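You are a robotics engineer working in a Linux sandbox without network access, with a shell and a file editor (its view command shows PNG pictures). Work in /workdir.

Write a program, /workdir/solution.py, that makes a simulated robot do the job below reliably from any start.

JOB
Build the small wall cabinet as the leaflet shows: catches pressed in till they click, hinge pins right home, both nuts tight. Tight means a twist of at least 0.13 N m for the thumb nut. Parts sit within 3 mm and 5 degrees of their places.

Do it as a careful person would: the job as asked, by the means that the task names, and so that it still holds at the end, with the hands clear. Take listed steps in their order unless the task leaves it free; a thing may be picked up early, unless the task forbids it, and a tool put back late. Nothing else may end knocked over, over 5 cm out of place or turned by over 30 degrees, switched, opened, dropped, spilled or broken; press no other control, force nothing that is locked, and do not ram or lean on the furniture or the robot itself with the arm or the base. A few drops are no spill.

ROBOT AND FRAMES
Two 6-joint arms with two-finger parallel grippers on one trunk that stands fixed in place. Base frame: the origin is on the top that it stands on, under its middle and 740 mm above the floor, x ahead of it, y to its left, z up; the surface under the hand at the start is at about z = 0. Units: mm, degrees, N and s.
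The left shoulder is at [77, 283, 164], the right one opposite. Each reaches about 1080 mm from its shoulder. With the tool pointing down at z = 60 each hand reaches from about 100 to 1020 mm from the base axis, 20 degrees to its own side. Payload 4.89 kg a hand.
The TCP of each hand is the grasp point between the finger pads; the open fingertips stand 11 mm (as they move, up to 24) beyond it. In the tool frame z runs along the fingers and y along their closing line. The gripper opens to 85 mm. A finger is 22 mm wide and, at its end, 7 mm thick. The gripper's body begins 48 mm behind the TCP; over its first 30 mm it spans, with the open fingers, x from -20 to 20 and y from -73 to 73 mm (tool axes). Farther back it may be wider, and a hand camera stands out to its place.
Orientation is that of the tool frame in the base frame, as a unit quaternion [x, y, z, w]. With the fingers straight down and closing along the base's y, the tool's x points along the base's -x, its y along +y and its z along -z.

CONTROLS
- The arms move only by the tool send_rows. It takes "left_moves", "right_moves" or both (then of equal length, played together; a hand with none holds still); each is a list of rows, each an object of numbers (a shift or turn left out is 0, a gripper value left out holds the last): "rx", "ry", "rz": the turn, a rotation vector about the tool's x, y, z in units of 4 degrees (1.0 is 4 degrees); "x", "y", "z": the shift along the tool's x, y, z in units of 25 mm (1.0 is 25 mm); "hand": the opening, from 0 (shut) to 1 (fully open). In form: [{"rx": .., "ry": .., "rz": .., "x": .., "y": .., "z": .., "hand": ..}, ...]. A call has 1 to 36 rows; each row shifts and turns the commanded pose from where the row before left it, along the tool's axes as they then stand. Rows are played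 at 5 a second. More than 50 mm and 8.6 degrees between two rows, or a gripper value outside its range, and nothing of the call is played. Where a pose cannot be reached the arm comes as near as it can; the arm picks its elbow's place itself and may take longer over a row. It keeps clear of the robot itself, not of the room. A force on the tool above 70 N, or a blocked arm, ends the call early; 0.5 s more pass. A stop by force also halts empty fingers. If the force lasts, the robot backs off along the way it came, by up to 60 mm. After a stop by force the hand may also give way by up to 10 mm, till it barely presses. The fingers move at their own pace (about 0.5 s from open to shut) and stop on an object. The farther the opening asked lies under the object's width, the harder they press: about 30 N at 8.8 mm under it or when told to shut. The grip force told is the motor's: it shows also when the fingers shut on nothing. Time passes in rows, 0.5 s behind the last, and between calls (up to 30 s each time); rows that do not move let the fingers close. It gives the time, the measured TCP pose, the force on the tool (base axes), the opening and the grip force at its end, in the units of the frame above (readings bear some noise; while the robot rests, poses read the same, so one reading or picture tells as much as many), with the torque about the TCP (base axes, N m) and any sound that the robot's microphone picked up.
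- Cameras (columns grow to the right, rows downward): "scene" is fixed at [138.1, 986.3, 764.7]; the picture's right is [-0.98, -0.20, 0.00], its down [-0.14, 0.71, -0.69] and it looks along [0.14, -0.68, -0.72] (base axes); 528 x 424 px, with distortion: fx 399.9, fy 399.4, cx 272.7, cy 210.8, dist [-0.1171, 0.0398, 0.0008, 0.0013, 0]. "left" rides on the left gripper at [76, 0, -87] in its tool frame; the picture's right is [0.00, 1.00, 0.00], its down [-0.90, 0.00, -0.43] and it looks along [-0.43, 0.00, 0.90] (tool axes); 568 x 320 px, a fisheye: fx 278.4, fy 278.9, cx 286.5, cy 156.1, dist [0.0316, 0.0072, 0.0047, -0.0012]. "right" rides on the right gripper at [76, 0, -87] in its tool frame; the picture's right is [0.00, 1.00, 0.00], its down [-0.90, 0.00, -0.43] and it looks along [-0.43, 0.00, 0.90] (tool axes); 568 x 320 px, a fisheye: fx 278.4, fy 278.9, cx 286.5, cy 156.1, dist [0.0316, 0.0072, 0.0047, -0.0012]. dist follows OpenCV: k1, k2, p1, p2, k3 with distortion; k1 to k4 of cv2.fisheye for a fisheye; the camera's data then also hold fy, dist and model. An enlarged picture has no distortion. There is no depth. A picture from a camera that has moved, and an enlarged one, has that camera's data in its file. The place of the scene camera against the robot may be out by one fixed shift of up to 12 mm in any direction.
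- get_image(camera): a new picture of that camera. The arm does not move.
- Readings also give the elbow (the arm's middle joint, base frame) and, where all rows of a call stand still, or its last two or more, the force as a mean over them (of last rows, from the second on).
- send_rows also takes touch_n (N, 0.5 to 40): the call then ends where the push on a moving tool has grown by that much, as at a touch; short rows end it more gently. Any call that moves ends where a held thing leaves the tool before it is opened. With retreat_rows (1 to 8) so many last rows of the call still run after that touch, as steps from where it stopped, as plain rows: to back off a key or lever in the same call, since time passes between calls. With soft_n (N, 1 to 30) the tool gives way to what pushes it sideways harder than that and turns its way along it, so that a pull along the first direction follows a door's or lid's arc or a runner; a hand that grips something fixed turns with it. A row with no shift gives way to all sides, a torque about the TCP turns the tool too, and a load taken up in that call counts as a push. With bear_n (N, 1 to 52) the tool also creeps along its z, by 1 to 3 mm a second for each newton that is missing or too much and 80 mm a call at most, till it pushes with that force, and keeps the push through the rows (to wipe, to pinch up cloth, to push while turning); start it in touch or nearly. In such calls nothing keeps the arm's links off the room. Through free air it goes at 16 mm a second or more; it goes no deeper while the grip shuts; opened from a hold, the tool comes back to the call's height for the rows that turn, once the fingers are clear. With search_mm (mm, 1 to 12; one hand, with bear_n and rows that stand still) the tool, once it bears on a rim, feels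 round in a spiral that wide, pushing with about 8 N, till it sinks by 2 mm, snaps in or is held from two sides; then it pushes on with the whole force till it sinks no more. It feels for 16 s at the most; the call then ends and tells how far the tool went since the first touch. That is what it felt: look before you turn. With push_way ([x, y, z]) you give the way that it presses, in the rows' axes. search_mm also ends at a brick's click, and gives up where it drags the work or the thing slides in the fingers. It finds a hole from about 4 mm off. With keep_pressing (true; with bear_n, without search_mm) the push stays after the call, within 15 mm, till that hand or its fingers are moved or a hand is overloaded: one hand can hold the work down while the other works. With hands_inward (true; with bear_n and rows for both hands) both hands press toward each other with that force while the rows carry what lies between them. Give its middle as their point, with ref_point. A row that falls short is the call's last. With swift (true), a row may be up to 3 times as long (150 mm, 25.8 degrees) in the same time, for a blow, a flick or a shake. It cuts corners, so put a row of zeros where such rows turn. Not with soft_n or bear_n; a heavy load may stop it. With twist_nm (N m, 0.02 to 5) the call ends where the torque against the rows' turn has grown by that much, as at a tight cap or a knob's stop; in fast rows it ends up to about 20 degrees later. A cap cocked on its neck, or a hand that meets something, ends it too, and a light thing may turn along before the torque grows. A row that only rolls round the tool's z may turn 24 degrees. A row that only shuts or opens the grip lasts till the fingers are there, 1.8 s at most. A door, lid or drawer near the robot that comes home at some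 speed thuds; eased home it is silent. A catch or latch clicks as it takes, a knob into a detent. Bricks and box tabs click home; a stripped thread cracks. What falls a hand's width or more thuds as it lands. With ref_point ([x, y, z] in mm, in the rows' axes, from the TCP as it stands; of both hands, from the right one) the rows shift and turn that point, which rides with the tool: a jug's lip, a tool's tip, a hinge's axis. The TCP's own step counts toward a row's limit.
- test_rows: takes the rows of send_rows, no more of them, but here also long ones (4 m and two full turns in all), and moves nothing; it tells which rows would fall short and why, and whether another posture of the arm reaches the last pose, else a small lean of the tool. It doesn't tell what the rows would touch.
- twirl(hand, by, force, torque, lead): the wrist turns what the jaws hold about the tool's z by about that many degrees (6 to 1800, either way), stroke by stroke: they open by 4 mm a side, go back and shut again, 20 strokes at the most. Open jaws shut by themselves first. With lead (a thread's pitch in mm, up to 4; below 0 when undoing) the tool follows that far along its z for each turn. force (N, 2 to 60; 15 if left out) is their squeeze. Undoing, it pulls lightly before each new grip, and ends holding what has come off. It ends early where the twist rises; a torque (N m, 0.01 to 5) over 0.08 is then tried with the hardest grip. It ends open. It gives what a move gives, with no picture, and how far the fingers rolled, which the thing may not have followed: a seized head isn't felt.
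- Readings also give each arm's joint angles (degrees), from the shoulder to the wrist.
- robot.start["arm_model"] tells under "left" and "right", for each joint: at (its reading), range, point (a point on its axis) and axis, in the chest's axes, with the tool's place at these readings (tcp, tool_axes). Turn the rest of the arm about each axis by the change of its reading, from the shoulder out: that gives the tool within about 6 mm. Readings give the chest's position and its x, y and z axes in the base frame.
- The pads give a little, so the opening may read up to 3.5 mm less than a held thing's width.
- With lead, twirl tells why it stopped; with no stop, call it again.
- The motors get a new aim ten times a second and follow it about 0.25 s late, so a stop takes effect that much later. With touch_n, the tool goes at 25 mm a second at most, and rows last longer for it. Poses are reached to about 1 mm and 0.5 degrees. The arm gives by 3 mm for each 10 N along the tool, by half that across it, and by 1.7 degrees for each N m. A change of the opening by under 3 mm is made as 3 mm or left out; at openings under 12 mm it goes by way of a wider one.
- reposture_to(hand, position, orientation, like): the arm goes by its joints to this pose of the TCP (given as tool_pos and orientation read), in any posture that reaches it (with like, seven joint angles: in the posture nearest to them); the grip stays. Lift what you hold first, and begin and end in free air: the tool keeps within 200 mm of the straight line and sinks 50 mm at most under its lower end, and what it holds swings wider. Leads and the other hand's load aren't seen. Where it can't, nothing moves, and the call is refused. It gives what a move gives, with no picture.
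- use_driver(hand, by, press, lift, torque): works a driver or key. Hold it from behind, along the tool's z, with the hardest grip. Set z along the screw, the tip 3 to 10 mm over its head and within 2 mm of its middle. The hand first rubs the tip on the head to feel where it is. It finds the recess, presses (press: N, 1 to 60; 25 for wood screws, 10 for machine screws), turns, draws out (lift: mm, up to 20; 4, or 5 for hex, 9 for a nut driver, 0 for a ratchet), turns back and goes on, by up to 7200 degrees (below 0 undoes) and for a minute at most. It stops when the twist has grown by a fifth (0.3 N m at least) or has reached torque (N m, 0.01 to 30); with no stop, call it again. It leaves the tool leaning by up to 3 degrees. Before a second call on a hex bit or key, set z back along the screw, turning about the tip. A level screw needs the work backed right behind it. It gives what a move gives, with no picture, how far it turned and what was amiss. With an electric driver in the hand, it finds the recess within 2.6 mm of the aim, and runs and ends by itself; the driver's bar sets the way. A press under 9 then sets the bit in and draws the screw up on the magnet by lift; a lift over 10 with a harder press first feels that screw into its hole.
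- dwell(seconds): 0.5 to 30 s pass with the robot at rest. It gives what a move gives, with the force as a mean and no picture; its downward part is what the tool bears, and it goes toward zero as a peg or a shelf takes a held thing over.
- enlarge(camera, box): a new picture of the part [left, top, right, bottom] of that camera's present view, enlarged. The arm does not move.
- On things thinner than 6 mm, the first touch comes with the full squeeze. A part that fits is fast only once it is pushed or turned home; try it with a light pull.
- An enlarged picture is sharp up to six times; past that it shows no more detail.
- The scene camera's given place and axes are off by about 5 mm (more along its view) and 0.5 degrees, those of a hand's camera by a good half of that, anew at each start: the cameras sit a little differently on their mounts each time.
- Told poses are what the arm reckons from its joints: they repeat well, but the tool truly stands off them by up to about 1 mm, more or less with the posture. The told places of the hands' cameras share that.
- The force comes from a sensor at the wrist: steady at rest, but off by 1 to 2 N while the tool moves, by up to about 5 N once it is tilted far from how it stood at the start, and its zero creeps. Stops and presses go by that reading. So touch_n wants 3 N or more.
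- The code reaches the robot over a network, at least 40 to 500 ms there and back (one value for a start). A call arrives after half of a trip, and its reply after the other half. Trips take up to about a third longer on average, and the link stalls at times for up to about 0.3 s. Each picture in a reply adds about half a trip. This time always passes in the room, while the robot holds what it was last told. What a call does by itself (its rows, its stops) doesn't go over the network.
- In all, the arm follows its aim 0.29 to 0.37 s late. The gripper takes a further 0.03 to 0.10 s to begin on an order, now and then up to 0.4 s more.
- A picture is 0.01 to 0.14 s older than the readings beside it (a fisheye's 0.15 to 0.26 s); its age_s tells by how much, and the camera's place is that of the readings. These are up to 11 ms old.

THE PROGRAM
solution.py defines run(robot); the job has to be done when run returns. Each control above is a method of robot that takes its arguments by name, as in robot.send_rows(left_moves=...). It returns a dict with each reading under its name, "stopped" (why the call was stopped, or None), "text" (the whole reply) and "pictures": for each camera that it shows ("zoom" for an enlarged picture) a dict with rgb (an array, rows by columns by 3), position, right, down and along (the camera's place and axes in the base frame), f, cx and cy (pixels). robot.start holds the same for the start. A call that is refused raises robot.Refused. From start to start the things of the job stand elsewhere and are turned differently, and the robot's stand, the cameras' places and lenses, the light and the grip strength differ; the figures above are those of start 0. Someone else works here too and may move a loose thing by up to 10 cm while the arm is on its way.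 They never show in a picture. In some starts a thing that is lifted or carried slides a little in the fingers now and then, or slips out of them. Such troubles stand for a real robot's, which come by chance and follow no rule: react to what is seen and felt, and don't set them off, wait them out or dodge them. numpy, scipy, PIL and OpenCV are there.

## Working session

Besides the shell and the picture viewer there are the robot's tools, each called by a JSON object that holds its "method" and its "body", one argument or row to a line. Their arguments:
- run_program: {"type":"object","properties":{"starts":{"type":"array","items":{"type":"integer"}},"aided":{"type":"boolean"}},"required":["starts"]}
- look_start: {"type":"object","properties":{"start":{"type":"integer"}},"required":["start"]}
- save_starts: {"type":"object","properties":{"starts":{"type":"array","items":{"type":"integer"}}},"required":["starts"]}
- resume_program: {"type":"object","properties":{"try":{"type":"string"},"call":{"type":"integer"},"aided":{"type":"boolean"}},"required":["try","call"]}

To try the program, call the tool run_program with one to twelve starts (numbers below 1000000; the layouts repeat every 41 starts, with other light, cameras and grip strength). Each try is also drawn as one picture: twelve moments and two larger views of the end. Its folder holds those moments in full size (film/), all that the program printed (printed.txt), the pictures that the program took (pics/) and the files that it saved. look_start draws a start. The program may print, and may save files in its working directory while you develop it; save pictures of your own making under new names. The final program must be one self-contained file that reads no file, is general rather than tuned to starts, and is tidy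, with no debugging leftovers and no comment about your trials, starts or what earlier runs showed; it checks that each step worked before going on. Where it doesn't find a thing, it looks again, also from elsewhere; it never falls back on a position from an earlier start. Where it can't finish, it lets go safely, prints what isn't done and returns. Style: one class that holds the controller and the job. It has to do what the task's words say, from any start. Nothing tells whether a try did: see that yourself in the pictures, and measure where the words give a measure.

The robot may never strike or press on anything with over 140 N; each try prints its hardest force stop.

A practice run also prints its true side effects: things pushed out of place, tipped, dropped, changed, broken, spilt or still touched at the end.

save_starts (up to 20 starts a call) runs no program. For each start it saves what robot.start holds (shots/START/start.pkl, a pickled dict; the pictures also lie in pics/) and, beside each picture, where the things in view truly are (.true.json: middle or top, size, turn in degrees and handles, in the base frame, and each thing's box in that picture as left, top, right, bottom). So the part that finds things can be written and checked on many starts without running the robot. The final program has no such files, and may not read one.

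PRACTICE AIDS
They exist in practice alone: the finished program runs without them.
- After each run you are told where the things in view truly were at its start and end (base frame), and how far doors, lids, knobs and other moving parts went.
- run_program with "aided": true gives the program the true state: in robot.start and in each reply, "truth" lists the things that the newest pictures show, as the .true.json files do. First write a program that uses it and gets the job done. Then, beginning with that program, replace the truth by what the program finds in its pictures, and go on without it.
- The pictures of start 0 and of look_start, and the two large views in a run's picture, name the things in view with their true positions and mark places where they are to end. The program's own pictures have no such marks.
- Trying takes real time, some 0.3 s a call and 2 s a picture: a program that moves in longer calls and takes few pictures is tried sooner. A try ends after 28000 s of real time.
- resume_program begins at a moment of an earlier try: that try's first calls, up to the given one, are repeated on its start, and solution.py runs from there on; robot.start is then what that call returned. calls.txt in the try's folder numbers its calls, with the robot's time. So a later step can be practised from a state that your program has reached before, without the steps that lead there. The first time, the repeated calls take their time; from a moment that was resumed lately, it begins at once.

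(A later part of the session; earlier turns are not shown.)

View /workdir/view/a.png

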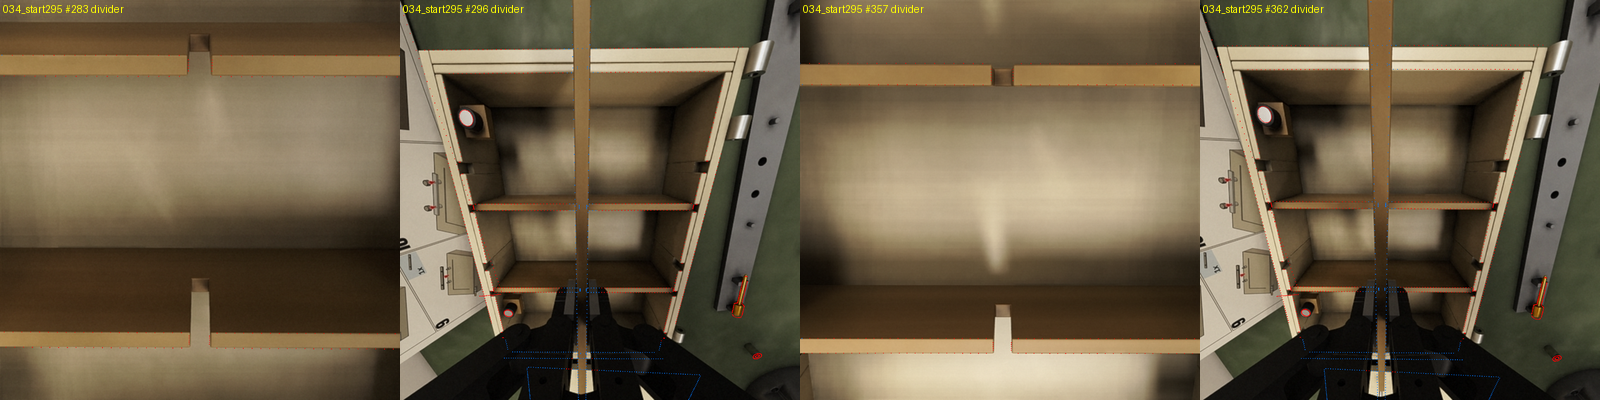

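```bash
cd /workdir && ls && wc -l src/*.py && cat src/10_head.py src/15_shapes.py
```

```text
ba.py
build.sh
caps.pkl
cases.pkl
core.py
dbg.py
dev.py
dev0.py
drops.py
dt.py
dt2.py
e.py
e1.py
e2.py
e3.py
e4.py
e5.py
e6.py
e7.py
e8.py
ed.py
exp.py
kall.sh
kplot.py
ksim.py
layouts.pkl
lg.sh
ls_shots.py
mkexp.py
mont.py
mounts.pkl
o1.txt
o2.txt
off.py
pb.py
pb2.py
pb3.py
pb4.py
pics
rec.pkl
rp.py
runs
shots
show.py
solution.py
src
src_bak_023
src_bak_028
src_bak_031
src_bak_032
src_bak_033
start0
sv.py
t.py
t10.py
t11.py
t12.py
t13.py
t14.py
t15.py
t16.py
t17.py
t2.py
t3.py
t4.py
t5.py
t6.py
t7.py
t8.py
t9.py
tools.py
view
x_cab.py
x_cam.pkl
x_d2.py
x_d2_body.py
x_drop.py
x_plan.py
x_probe.py
x_s2.py
x_s3.py
x_skip.py
x_small.py
x_tool.pkl
z.py
   109 src/10_head.py
   432 src/15_shapes.py
   305 src/20_motion.py
    33 src/30_vision.py
   160 src/35_fit.py
   280 src/40_find.py
   115 src/45_drop.py
   424 src/50_handle.py
   296 src/60_job.py
    31 src/70_run.py
     4 src/90_main.py
  2189 total
"""Builds the small wall cabinet with two arms and their hand cameras.

Lengths are in mm, angles in degrees. Poses are 4 x 4 matrices in the base frame.
"""
from contextlib import contextmanager, suppress
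from functools import lru_cache
from itertools import islice, product
from types import SimpleNamespace

import cv2
import numpy as np
from scipy.ndimage import gaussian_filter1d
from scipy.spatial.distance import cdist
from scipy.spatial.transform import Rotation

HANDS = ("left", "right")
SIDE = {"left": 1, "right": -1}
OTHER = {"left": "right", "right": "left"}
UP = np.array([0.0, 0.0, 1.0])

# The cabinet in its own frame: x along its length, hinges towards -y, z from the table.
RIM, FLOOR = 85.0, 6.0
GROOVES = (-46.0, 46.0)
NOTCHES = (-108.0, -13.0, 79.0)
NOTCH_FLOOR = 70.0
BLOCKS = ((113.0, 88.0), (-75.0, 88.0))
BLOCK_TOP = 70.5
HINGE_Y, HINGE_Z = -117.0, 85.5
# The door in its own frame: the cabinet's axes, z from its underside.
DOOR_THICK, STUD_TOP = 12.0, 48.0
STUDS = ((-48.0, 90.0), (48.0, 90.0))


def shift(x=0.0, y=0.0, z=0.0):
    T = np.eye(4)
    T[:3, 3] = x, y, z
    return T


def spin(vector):
    """The turn by a rotation vector in degrees."""
    T = np.eye(4)
    T[:3, :3] = Rotation.from_rotvec(vector, degrees=True).as_matrix()
    return T


def frame(point, yaw=0.0):
    return shift(*point) @ spin(UP * yaw)


def inv(T):
    out = np.eye(4)
    out[:3, :3] = T[:3, :3].T
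    out[:3, 3] = -T[:3, :3].T @ T[:3, 3]
    return out


def at(T, points):
    return np.asarray(points, float) @ T[:3, :3].T + T[:3, 3]


def yaw_of(T):
    return np.degrees(np.arctan2(T[1, 0], T[0, 0]))


def turn_between(A, B):
    """The rotation vector from A to B, in A's axes."""
    return Rotation.from_matrix(A[:3, :3].T @ B[:3, :3]).as_rotvec(degrees=True)


def wrap(angle):
    return (angle + 180.0) % 360.0 - 180.0


def norm(v):
    return np.linalg.norm(v, axis=-1)


def unit(v):
    return v / np.maximum(norm(v), 1e-9)[..., None]


def beads(a, b, radius, count):
    """Balls (x, y, z, radius) in a row."""
    return np.c_[np.linspace(a, b, count), np.full(count, float(radius))]


def balls_at(T, balls):
    return np.c_[at(T, balls[:, :3]), balls[:, 3]]


def fingertip(width):
    """How far the fingertips stand beyond the TCP at an opening."""
    return np.sqrt(57.06 ** 2 - (width / 2 - 5.0) ** 2) - 32.85


DOWN = spin((0, 180, 0))
LIE = spin((0, 90, 0))
MOUNT = shift(76, 0, -87) @ spin((0, -25.5, 0)) @ spin((0, 0, 90))
MAST = np.vstack([beads((-3, 0, -20), (-3, 0, 63), 50, 4), beads((8, 0, 30), (-204, 0, 800), 24, 36)])
SLACK = 11.0
PARKING = (75.0, 120.0, 160.0)
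SLOWLY = {"step": 20, "turn": 3, "rest": 5}
# Where the hands look from: first round, and for what is still missing then.
VIEWS = ((("left", (450, 600, 400), 0), ("left", (430, 230, 400), 0), ("left", (330, 520, 380), -80),
          ("left", (260, 170, 380), -100), ("right", (400, -170, 400), 0), ("right", (400, -560, 380), 0),
          ("right", (300, -380, 380), 60), ("right", (240, -20, 380), 100)),
         (("right", (170, 30, 260), 100), ("right", (200, 290, 260), 80), ("left", (290, 560, 260), -100),
          ("left", (420, 800, 400), 0)))


# An outline is an array of edge points: place, direction of the edge, direction to its brighter side.

def line(a, b, bright, step=3.0):
    a, b = np.asarray(a, float), np.asarray(b, float)
    count = max(1, int(norm(b - a) / step))
    points = a + (b - a) * ((np.arange(count) + 0.5) / count)[:, None]
    return np.c_[points, np.tile(np.r_[unit(b - a), bright], (count, 1))]


def circle(centre, radius, bright, count=24):
    """A level circle that is brighter outside (1) or inside (-1)."""
    angles = np.linspace(0, 2 * np.pi, count, endpoint=False)
    out = np.c_[np.cos(angles), np.sin(angles), np.zeros(count)]
    return np.c_[np.asarray(centre, float) + radius * out, np.cross(UP, out), bright * out]


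def oblong(x, y, z, step=3.0):
    """A bright level face with its corners at plus and minus x and y."""
    return np.vstack([line((-x + 1, s * y, z), (x - 1, s * y, z), (0, -s, 0), step) for s in (1, -1)]
                     + [line((s * x, -y + 1, z), (s * x, y - 1, z), (-s, 0, 0), min(step, y / 8)) for s in (1, -1)])


def flanks(eye, radius, low, high, bright, step=1.5):
    """The two sides of a cylinder round the z axis, as seen from the eye."""
    towards = np.r_[eye[:2], 0] / max(norm(eye[:2]), radius * 1.01)
    cosine = radius / max(norm(eye[:2]), radius * 1.01)
    outs = [cosine * towards + s * np.sqrt(1 - cosine ** 2) * np.cross(UP, towards) for s in (1, -1)]
    return np.vstack([line(radius * out + low * UP, radius * out + high * UP, bright * out, step) for out in outs])


def end_arc(eye, radius, z, facing, bright, count=24):
    """The part of a cylinder's end (facing up: 1, down: -1) that borders on the background."""
    edges = circle((0, 0, z), radius, 1, count)
    side_seen = ((eye - edges[:, :3]) * edges[:, 6:]).sum(1) > 0
    edges[:, 6:] = bright * (edges[:, 6:] + facing * UP)
    return edges[side_seen != ((eye[2] - z) * facing > 0)]


def moved(T, edges):
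    return np.c_[at(T, edges[:, :3]), edges[:, 3:6] @ T[:3, :3].T, edges[:, 6:] @ T[:3, :3].T]


def cabinet_outline(eye):
    edges = []
    for s in (1, -1):
        edges += [line((s * 150, -107, RIM), (s * 150, 107, RIM), (-s, 0, 0)),
                  line((-90, s * 110, RIM), (90, s * 110, RIM), (0, -s, 0)),
                  line((s * 138, -94, RIM), (s * 138, -6, RIM), (s, 0, 0)),
                  line((s * 138, 94, RIM), (s * 138, 6, RIM), (s, 0, 0))]
        for a, b in ((-135, -115), (-101, -52), (-40, -20), (-6, 40), (52, 72), (86, 135)):
            edges.append(line((a, s * 98, RIM), (b, s * 98, RIM), (0, s, 0)))
        for k in (1, -1):
            for x in [x + k * 3.4 for x in GROOVES] + [x + k * 4.4 for x in NOTCHES]:
                edges.append(line((x, s * 99.5, RIM), (x, s * 101.5, RIM), (k, 0, 0), 1))
            edges.append(line((s * 139.5, k * 3.4, RIM), (s * 141.5, k * 3.4, RIM), (0, k, 0), 1))
    return np.vstack(edges)


def finger_outline(width):
    """The fingertips in the tool frame, as the hand's camera sees them against a bright ground."""
    tip, half, edges = fingertip(width) + 0.1, width / 2, []
    for s in (1, -1):
        edges += [line((8.5, s * (half + 1), tip), (8.5, s * (half + 5.5), tip), (0, 0, 1), 0.4),
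                  line((10.7, s * (half + 6.6), tip - 6), (10.7, s * (half + 6.6), tip - 14), (0, s, 0), 0.7),
                  line((6, s * half, tip), (-6, s * half, tip), (0, -s, 0), 1.0)]
    return np.vstack(edges)


def lying(outline):
    """The outline of a round part, with its z axis laid along x."""
    return placed_at(LIE, outline)


def door_outline(eye):
    return oblong(150, 110, DOOR_THICK, 4.0)


def panelled_outline(eye):
    return np.vstack([door_outline(eye), oblong(110, 70, DOOR_THICK, 4.0) * (1, 1, 1, 1, 1, 1, -1, -1, -1)])


def face_outline(eye):
    """The same without the edges that a glimpse of the door's narrow side blurs."""
    edges = panelled_outline(eye)
    outside = ((edges[:, :3] - eye) * edges[:, 6:]).sum(1) / max(eye[2] - DOOR_THICK, 1)
    panel = (np.abs(edges[:, :2]) < (120, 80)).all(1)
    return edges[panel | (outside < -0.01) | (outside > 0.25)]


def placed_at(T, outline):
    """An outline that stands at T in another frame."""
    return lambda eye: moved(T, outline(at(inv(T), eye)))


def knuckle_outline(spans, z):
    """Bright hinge knuckles that reach over these spans of x, on either side."""
    return lambda eye: np.vstack([moved(shift(s * (a + b) / 2, HINGE_Y, z), oblong((b - a) / 2, 4, 4, 1.0))
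                                  for a, b in spans for s in (1, -1)])


def corner_outline(side):
    """The door's edges at a hinge, from the hinge's middle."""
    beside = [line((s * 13, 7, 11.5), (s * 25, 7, 11.5), (0, 1, 0), 0.6) for s in (1, -1)]
    return np.vstack([*beside, line((side * 26, 9, 11.5), (side * 26, 90, 11.5), (-side, 0, 0), 1.5)])


def barrel_outline(eye):
    """The gleam on the cabinet's two knuckles of a hinge."""
    return np.vstack([moved(shift(s * 19, 0, 5.5), oblong(7, 3, 0, 1.0)) for s in (1, -1)])


def barrel_ends(eye):
    ends = lying(lambda eye: np.vstack([end_arc(eye, 6.4, s * 26, s, -1, 90) for s in (1, -1)]))(eye)
    return ends[(np.abs(ends[:, 1]) < 3) & (ends[:, 2] > 0)]


def leaflet_outline(eye):
    return np.vstack([line((0, -207, 0), (0, 207, 0), (1, 0, 0), 6.0),
                      *(line((2, s * 210, 0), (40, s * 210, 0), (0, -s, 0), 2.0) for s in (1, -1))])


def block_outline(eye):
    return circle((0, 0, 0), 4.3, 1, 40)


def shelf_outline(eye):
    edges = oblong(102, 3, 36)
    return np.vstack([edges[np.abs(edges[:, 0]) > 5], slot_outline(eye)[::2]])


def slot_outline(eye):
    return np.vstack([line((s * 3.45, -2, 36), (s * 3.45, 2, 36), (s, 0, 0), 0.4) for s in (1, -1)])


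def divider_outline(eye):
    return oblong(142, 3, 29)


def board_outline(length, height, slots, depth):
    """A whole board from any side; its slots reach over a span of z."""
    def outline(eye):
        edges = [line((x + s * 3.4, 3 * np.sign(eye[1]), depth[0]), (x + s * 3.4, 3 * np.sign(eye[1]), depth[1]), (s, 0, 0), 2.0)
                 for x in slots for s in (1, -1)]
        for a, b in product((1, -1), (1, -1)):
            if (eye[1] * a > 3) != (eye[2] * b > height):
                edges.append(line((-length, 3 * a, height * b), (length, 3 * a, height * b), (0, -a, -b), 4.0))
            if (eye[1] * a > 3) != (eye[0] * b > length):
                edges.append(line((length * b, 3 * a, -height), (length * b, 3 * a, height), (-b, -a, 0), 2.5))
        return np.vstack(edges)
    return outline


def roller_outline(radius, low, high):
    """A shiny round part on its side: it gleams along its top and darkens from there to either side."""
    def outline(eye):
        top = unit(unit(eye * (0, 1, 1)) + UP)
        across = np.cross((1, 0, 0), top)
        sides = [(radius * (np.cos(a) * top + np.sin(a) * across), -np.sign(a) * across) for a in (-0.9, -0.55, 0.55, 0.9)]
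        edges = [line(side + (low + 1, 0, 0), side + (high - 1, 0, 0), inwards, 1.5) for side, inwards in sides]
        rim = [radius * (np.cos(a) * top + np.sin(a) * across) for a in np.linspace(-0.6, 0.6, 13)]
        edges += [line(a + (x, 0, 0), b + (x, 0, 0), (-x, 0, 0)) for a, b in zip(rim, rim[1:]) for x in (low, high)]
        return np.vstack(edges)
    return outline


def bar_outline(eye):
    return np.vstack([oblong(80, 8, 4), circle((48, 0, 4), 3.7, 1, 12), circle((-48, 0, 4), 3.7, 1, 12)])


def rail_outline(eye):
    return np.vstack([flanks(eye, 4, -101, 101, -1, 3.0), *(end_arc(eye, 4, s * 102.5, s, -1, 32) for s in (1, -1))])


def pin_outline(eye):
    """Its tip is towards z."""
    shoulder = end_arc(eye, 6, -15.5, 1, -1, 36)
    return np.vstack([flanks(eye, 6, -32.8, -16.5, -1), flanks(eye, 2.5, -12, 29, -1), end_arc(eye, 5.4, -34.65, -1, -1),
                      end_arc(eye, 1, 35.5, 1, -1, 16),
                      shoulder[np.abs(np.cross(unit(eye * (1, 1, 0)), shoulder[:, :3])[:, 2]) > 3]])


def catch_outline(eye):
    """Its magnet is towards z."""
    return np.vstack([flanks(eye, 7, -2, 9, 1, 0.8), flanks(eye, 4, -9.3, -5, 1, 0.8), end_arc(eye, 3.3, -10.5, -1, 1, 16),
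                      end_arc(eye, 7, 9.5, 1, 1, 32)])


def upturned_catch_outline(eye):
    return np.vstack([flanks(eye, 7, -9, 1, 1), end_arc(eye, 7, 1.5, 1, 1, 32), end_arc(eye, 7, -9.5, -1, 1, 32)])


def magnet_outline(eye):
    return circle((0, 0, 10.5), 5.0, -1, 36)


def stud_outline(eye):
    return flanks(eye, 2.9, DOOR_THICK + 4, STUD_TOP - 2, 1, 1.0)


def gripped_spacer(eye):
    return np.vstack([circle((0, 0, 10), 7, 0, 32), circle((0, 0, 10), 3.3, 0, 20), end_arc(eye, 6.95, -10, -1, 0, 48)])


def gripped_nut(eye):
    return end_arc(eye, 9.8, -8.5, -1, 0, 64)


def gripped_catch(eye):
    return circle((0, 0, 9.5), 7, 0, 48)


def spacer_outline(eye):
    return np.vstack([circle((0, 0, 10), 7, -1, 32), circle((0, 0, 10), 3.3, 1, 20)])


def nut_outline(eye):
    return circle((0, 0, 6.5), 8.8, -1, 36)


def upturned_nut_outline(eye):
    return np.vstack([circle((0, 0, 8.5), 9.7, -1, 36), circle((0, 0, 8.5), 3, 1, 18)])


def lightness(rgb):
    return rgb.mean(-1)


def greenness(rgb):
    return rgb @ np.float32([-0.5, 2, -1])


def redness(rgb):
    return 200 * (rgb[..., 0] - rgb[..., 1]) / (rgb[..., 0] + rgb[..., 1] + 20)


def yellowness(rgb):
    return rgb[..., 0] - rgb[..., 2]


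def goldness(rgb):
    return 200 * yellowness(rgb) / (rgb[..., 0] + rgb[..., 2] + 30)


def is_gold(colours):
    body = np.mean(colours([(x, y, 4) for x in range(-32, -17, 2) for y in (-3.5, -2, 0, 2, 3.5)]), 0)
    grounds = [np.median(colours([(x, y, -14) for x in range(-10, 20, 5)]), 0) for y in (-15, 15)]
    return body[2] < 0.55 * body[0] and all(yellowness(body) > yellowness(ground) + 35 for ground in grounds) \
        and any(ground[2] > 0.6 * ground[0] for ground in grounds)


def is_magnet(colours):
    disc, rim = (np.median(lightness(colours(circle((0, 0, 10), r, 1)[:, :3]))) for r in (2.5, 6.7))
    around = np.median(lightness(colours(circle((0, 0, 0), 15, 1)[:, :3])))
    return disc > 1.7 * rim and rim < 1.15 * around


def is_black(colours):
    body = np.median(colours(circle((-3, 0, 3), 3, 1)[:, :3]), 0)
    ground = colours(circle((0, 0, -6), 17, 1)[:, :3])
    return body.max() < 125 and np.mean(greenness(ground) > 1.3 * greenness(body) + 2) > 0.7


def is_black_on_top(colours):
    return is_black(lambda points: colours(points + (3, 0, 2)))


def is_domed(colours):
    middle, edge = (np.median(lightness(colours(circle((0, 0, 8), r, 1)[:, :3]))) for r in (1.5, 5.2))
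    return middle > 0.7 * edge


def box(half, centre=(0, 0, 0), turn=(0, 0, 0)):
    return shift(*centre) @ spin(turn), np.array(half, float)


def from_above(tips, width, x=0.0, lean=0.0):
    """A grasp: the tool in the part's frame, shut to `width` along y with the middle of its tips at (x, 0, tips)."""
    return shift(x, 0, tips) @ spin((0, lean, 0)) @ DOWN @ shift(z=-fingertip(width)), width


def leaning(bottom, width, x=0.0, leans=(12, -12, 24, -24, 36, -36, 50, -50, 62, -62)):
    """Grasps with a leaning tool, the lower corner of its tips just above the part's bottom."""
    return [from_above(bottom + 1 + 11 * abs(np.sin(a)), width, x - 7 * np.cos(a) * np.sign(a), np.degrees(a))
            for a in np.radians(leans)]


def turned(grasps, turns, x=0.0):
    """The grasps, turned about the vertical and shifted along x."""
    return [(shift(x) @ S @ T, width) for T, width in grasps for S in turns]


def any_way(bottom, across, along):
    """Grasps for a round part that lies along x: across it, or from end to end."""
    return [grasp for yaw, width in ((0, across), (90, along))
            for grasp in turned([from_above(bottom + 1.2, width)] + leaning(bottom, width), [spin(UP * yaw) @ S for S in HALF_TURN])]


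def kind(outline, shade, heights, boxes, turn=180, step=2.5, scale=2.0, least=0.6, looks=None, count=1,
         pitch=0.0, grasps=(), makeshift=(), alike=(np.eye(4),), rolls=(np.eye(4),), fine=None, gripped=None,
         before=None, slants=(0,)):
    """What a kind of thing looks like, where it may lie, how big it is, how it is taken, and what lie it is turned from."""
    return SimpleNamespace(**locals())


HALF_TURN = [spin(UP * yaw) for yaw in (0, 180)]
ROUND = [spin(UP * yaw) for yaw in range(0, 360, 15)]
ROLLS = [spin((roll, 0, 0)) for roll in (0, 18, -18, 33, -33)]


def fallen_board(length, height, slots, depth, count):
    return kind(board_outline(length, height, slots, depth), yellowness, (20.0,), [box((length, 3, height))], scale=3.0,
                least=0.45, count=count, slants=[s * slant for slant in (22, 38, 54, 72, 90, 105) for s in (1, -1)],
                grasps=[from_above(height - deep, 6.0, x) for deep in (20, 9) for x in (0, 35, -35, 75, -75)], alike=HALF_TURN)


KINDS = {
    "cabinet": kind(cabinet_outline, lightness, (0.0,),
                    [box((150, 110, 3), (0, 0, 3))] + [box((11, 10, 6), (x, y, BLOCK_TOP - 6)) for x, y in BLOCKS]
                    + [part for s in (1, -1) for part in (box((6, 110, RIM / 2), (s * 144, 0, RIM / 2)),
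                                                          box((150, 6, RIM / 2), (0, s * 104, RIM / 2)),
                                                          box((26, 6.5, 6.5), (s * 124, HINGE_Y, HINGE_Z)))],
                    step=2.0, scale=3.0, least=0.58),
    "door": kind(door_outline, lightness, (30.0,),
                 [box((150, 110, 3), (0, 0, 3))] + [box((3, 3, 18), (x, y, 30)) for x, y in STUDS]
                 + [part for s in (1, -1) for part in (box((150, 20, 6), (0, s * 90, 6)), box((20, 70, 6), (s * 130, 0, 6)),
                                                       box((11, 6.5, 6.5), (s * 124, HINGE_Y, 0.5)))],
                 scale=3.5, least=0.55, fine=face_outline,
                 grasps=[grasp for x, y in STUDS for grasp in turned(
                     [from_above(14.0, 6.0)], [frame((x, y, 0), np.degrees(np.arctan2(-x, y))) @ S for S in HALF_TURN])]),
    "leaflet": kind(leaflet_outline, lightness, (0.0,), [box((15, 212, 150), (81, 0, 127), (0, 27, 0)),
                                                         box((60, 212, 60), (130, 0, 60))],
                    turn=0, scale=3.5, least=0.35),
    "rack": kind(None, None, (0.0,), [box((80, 123, 3), (0, 0, 3)), box((5, 123, 11), (62, 0, 11)),
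                                      box((5, 123, 11), (-62, 0, 11))]),
    "strip": kind(None, None, (0.0,), [box((200, 20, 5), (0, 0, 5))] + [
        box(half, (s * x, 0, 10 + half[2])) for x, half in ((55, (3, 3, 6)), (143, (3, 8, 7)), (189, (4, 9, 4))) for s in (1, -1)]),
    "shelf": kind(shelf_outline, lightness, (42.0,), [box((102, 3, 36))], count=2, grasps=[from_above(14.0, 6.0)],
                  alike=HALF_TURN, before="fallen shelf"),
    "fallen shelf": fallen_board(102, 36, (0,), (-5, 35), 2),
    "divider": kind(divider_outline, lightness, (35.0,), [box((142, 3, 29))], step=2.0, grasps=[from_above(7.0, 6.0)],
                    alike=HALF_TURN, before="fallen divider"),
    "fallen divider": fallen_board(142, 29, GROOVES, (-28, 0), 1),
    "rail": kind(lying(rail_outline), redness, (22.0, 4.0), [box((102.5, 4, 4))], step=3.0, count=3,
                 grasps=[from_above(tips, 8.0, x) for x in (0, 30, -30) for tips in (-6.5, -3.0)], alike=HALF_TURN,
                 makeshift=[grasp for x in (0, 40, -40, 90, -90) for grasp in turned([from_above(-3.0, 8.0)], ROLLS, x)]),
    "bar": kind(bar_outline, lightness, (4.0, 22.0), [box((80, 8, 4))], step=3.0, least=0.68, pitch=3.0,
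                gripped=bar_outline,
                grasps=[from_above(-2.8, 16.0, x) for x in (0, 25, -25, 68, -68)], alike=HALF_TURN,
                makeshift=[grasp for x in (0, 68, -68) for grasp in leaning(-4, 16.0, x)]),
    "pin": kind(lying(pin_outline), goldness, (24.0, 4.8), [box((9.6, 6, 6), (-25.1, 0, 0)), box((25, 2.5, 2.5), (10, 0, 0))],
                turn=360, step=7.5, scale=1.5, looks=is_gold, count=2, rolls=ROLLS,
                grasps=turned([from_above(-4.0, 12.0)], HALF_TURN[1:], -29.0),
                makeshift=turned([from_above(-5.0, 12.0)] + leaning(-6, 12.0), HALF_TURN, -25.5)
                + turned([from_above(-3.0, 5.0)], [R @ S for R in ROLLS for S in HALF_TURN], -1.0)
                + turned([from_above(-3.0, 70.0)], [R @ spin(UP * yaw) for R in ROLLS for yaw in (90, -90)], 0.4)),
    "lying catch": kind(lying(catch_outline), greenness, (7.0,), [box((10.5, 7, 7))], turn=360, step=20.0, scale=1.2,
                        least=0.5, looks=is_black, count=2, grasps=leaning(-7, 14.0, 3.5, (50,)), before="upturned catch",
                        makeshift=[grasp for yaw, width in ((0, 14), (90, 21), (25, 19), (-25, 19), (70, 23), (110, 23))
                                   for grasp in turned([from_above(-5.8, width)] + leaning(-7, width),
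                                                       [spin(UP * yaw) @ S for S in HALF_TURN], 3.5 * (width < 20))]),
    "upturned catch": kind(upturned_catch_outline, greenness, (10.5,), [box((7, 7, 10.5))], turn=0, scale=1.0, least=0.5,
                           looks=is_black_on_top, count=2, grasps=leaning(-10.5, 14.0, 1.4, (50,)), alike=ROUND,
                           makeshift=[from_above(-8.0, 14.0)] + leaning(-10.5, 14.0)),
    "standing catch": kind(magnet_outline, lightness, (12.5, 10.5), [box((7, 7, 10.5))], turn=0, scale=1.0, least=0.78,
                           looks=is_magnet, count=2, grasps=[from_above(-0.5, 14.0, -3.0)], makeshift=leaning(-5, 14.0),
                           alike=ROUND, gripped=gripped_catch, before="lying catch"),
    "spacer": kind(spacer_outline, lightness, (10.0, 20.0), [box((7, 7, 10))], turn=0, scale=1.0, least=0.68, count=2,
                   grasps=[from_above(-4.0, 14.0)], makeshift=leaning(-9, 14.0), alike=ROUND, gripped=gripped_spacer,
                   before="lying spacer"),
    "lying spacer": kind(roller_outline(7, -10, 10), lightness, (7.0, 17.0), [box((10, 7, 7))], step=12.0, scale=1.0, count=2,
                         grasps=leaning(-7, 14.0, 3.5, (50,)), makeshift=any_way(-7, 14, 20), alike=HALF_TURN),
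    "nut": kind(nut_outline, lightness, (8.5, 18.5), [box((9, 9, 8.5))], turn=0, scale=1.0, least=0.68, looks=is_domed,
                count=2, grasps=[from_above(-5.0, 20.0)], makeshift=leaning(-8.5, 20.0), alike=ROUND, gripped=gripped_nut,
                before="lying nut"),
    "lying nut": kind(roller_outline(9.8, -8.5, 7.5), lightness, (9.7, 19.7), [box((8.5, 9.7, 9.7))], turn=360, step=12.0,
                      scale=1.0, count=2, grasps=leaning(-9.7, 20.0, 4.1, (50,)), makeshift=any_way(-9.7, 20, 17),
                      before="upturned nut"),
    "upturned nut": kind(upturned_nut_outline, lightness, (8.5, 18.5), [box((9, 9, 8.5))], turn=0, scale=1.0, least=0.68,
                         count=2, grasps=leaning(-8.5, 20.0, 2.9, (50,)), alike=ROUND,
                         makeshift=[from_above(-5.0, 20.0)] + leaning(-8.5, 20.0)),
}
BOARDS = ("shelf", "divider")
LARGE_PARTS = ("door", "shelf", "divider", "rail", "bar", "pin")
SMALL_PARTS = ("spacer", "nut", "standing catch", "lying catch")
PARTS = LARGE_PARTS + SMALL_PARTS


def part_of(name):
    return name.split()[-1]


def lies_of(name):
    """The kinds that are the same part in its different lies."""
    return [other for other in KINDS if part_of(other) == part_of(name)]


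def lies_before(name):
    """The kinds that have to be turned over to become this one."""
    before = KINDS[name].before
    return [before, *lies_before(before)] if before else []


@lru_cache(None)
def filling(name):
    """Balls that fill a kind of thing."""
    balls = []
    for centre, half in KINDS[name].boxes:
        radius = min(max(half.min(), 5.0), 10.0)
        steps = [np.linspace(-1, 1, int(np.ceil(h / radius))) * (h - radius) if h > radius + 1 else [0] for h in half]
        points = at(centre, np.reshape(np.meshgrid(*steps), (3, -1)).T)
        balls.append(np.c_[points, np.full(len(points), radius)])
    return np.vstack(balls)


def corners(name, margin=0.0):
    signs = np.reshape(np.meshgrid(*[(-1, 1)] * 3), (3, -1)).T
    return np.vstack([at(centre, signs * (half + (margin, margin, 0))) for centre, half in KINDS[name].boxes])


def is_small(name):
    return np.ptp(corners(name), axis=0).max() < 100


def across(board):
    """Grasps from straight above, across the width of a fallen board and well off its middle."""
    level = spin((np.degrees(np.arctan2(-board.pose[2, 1], board.pose[2, 2])), 0, 0))
    length, half, depth = at(inv(level), corners(board.name)).max(0)
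    return [(level @ shift(s * x) @ S @ from_above(tips - depth, 2 * half)[0], 2 * half)
            for x in sorted(np.arange(length - 8, 20, -13), key=lambda x: abs(x - 85)) for s in (1, -1)
            for tips in (-4.0, 1.0) for S in HALF_TURN]
```

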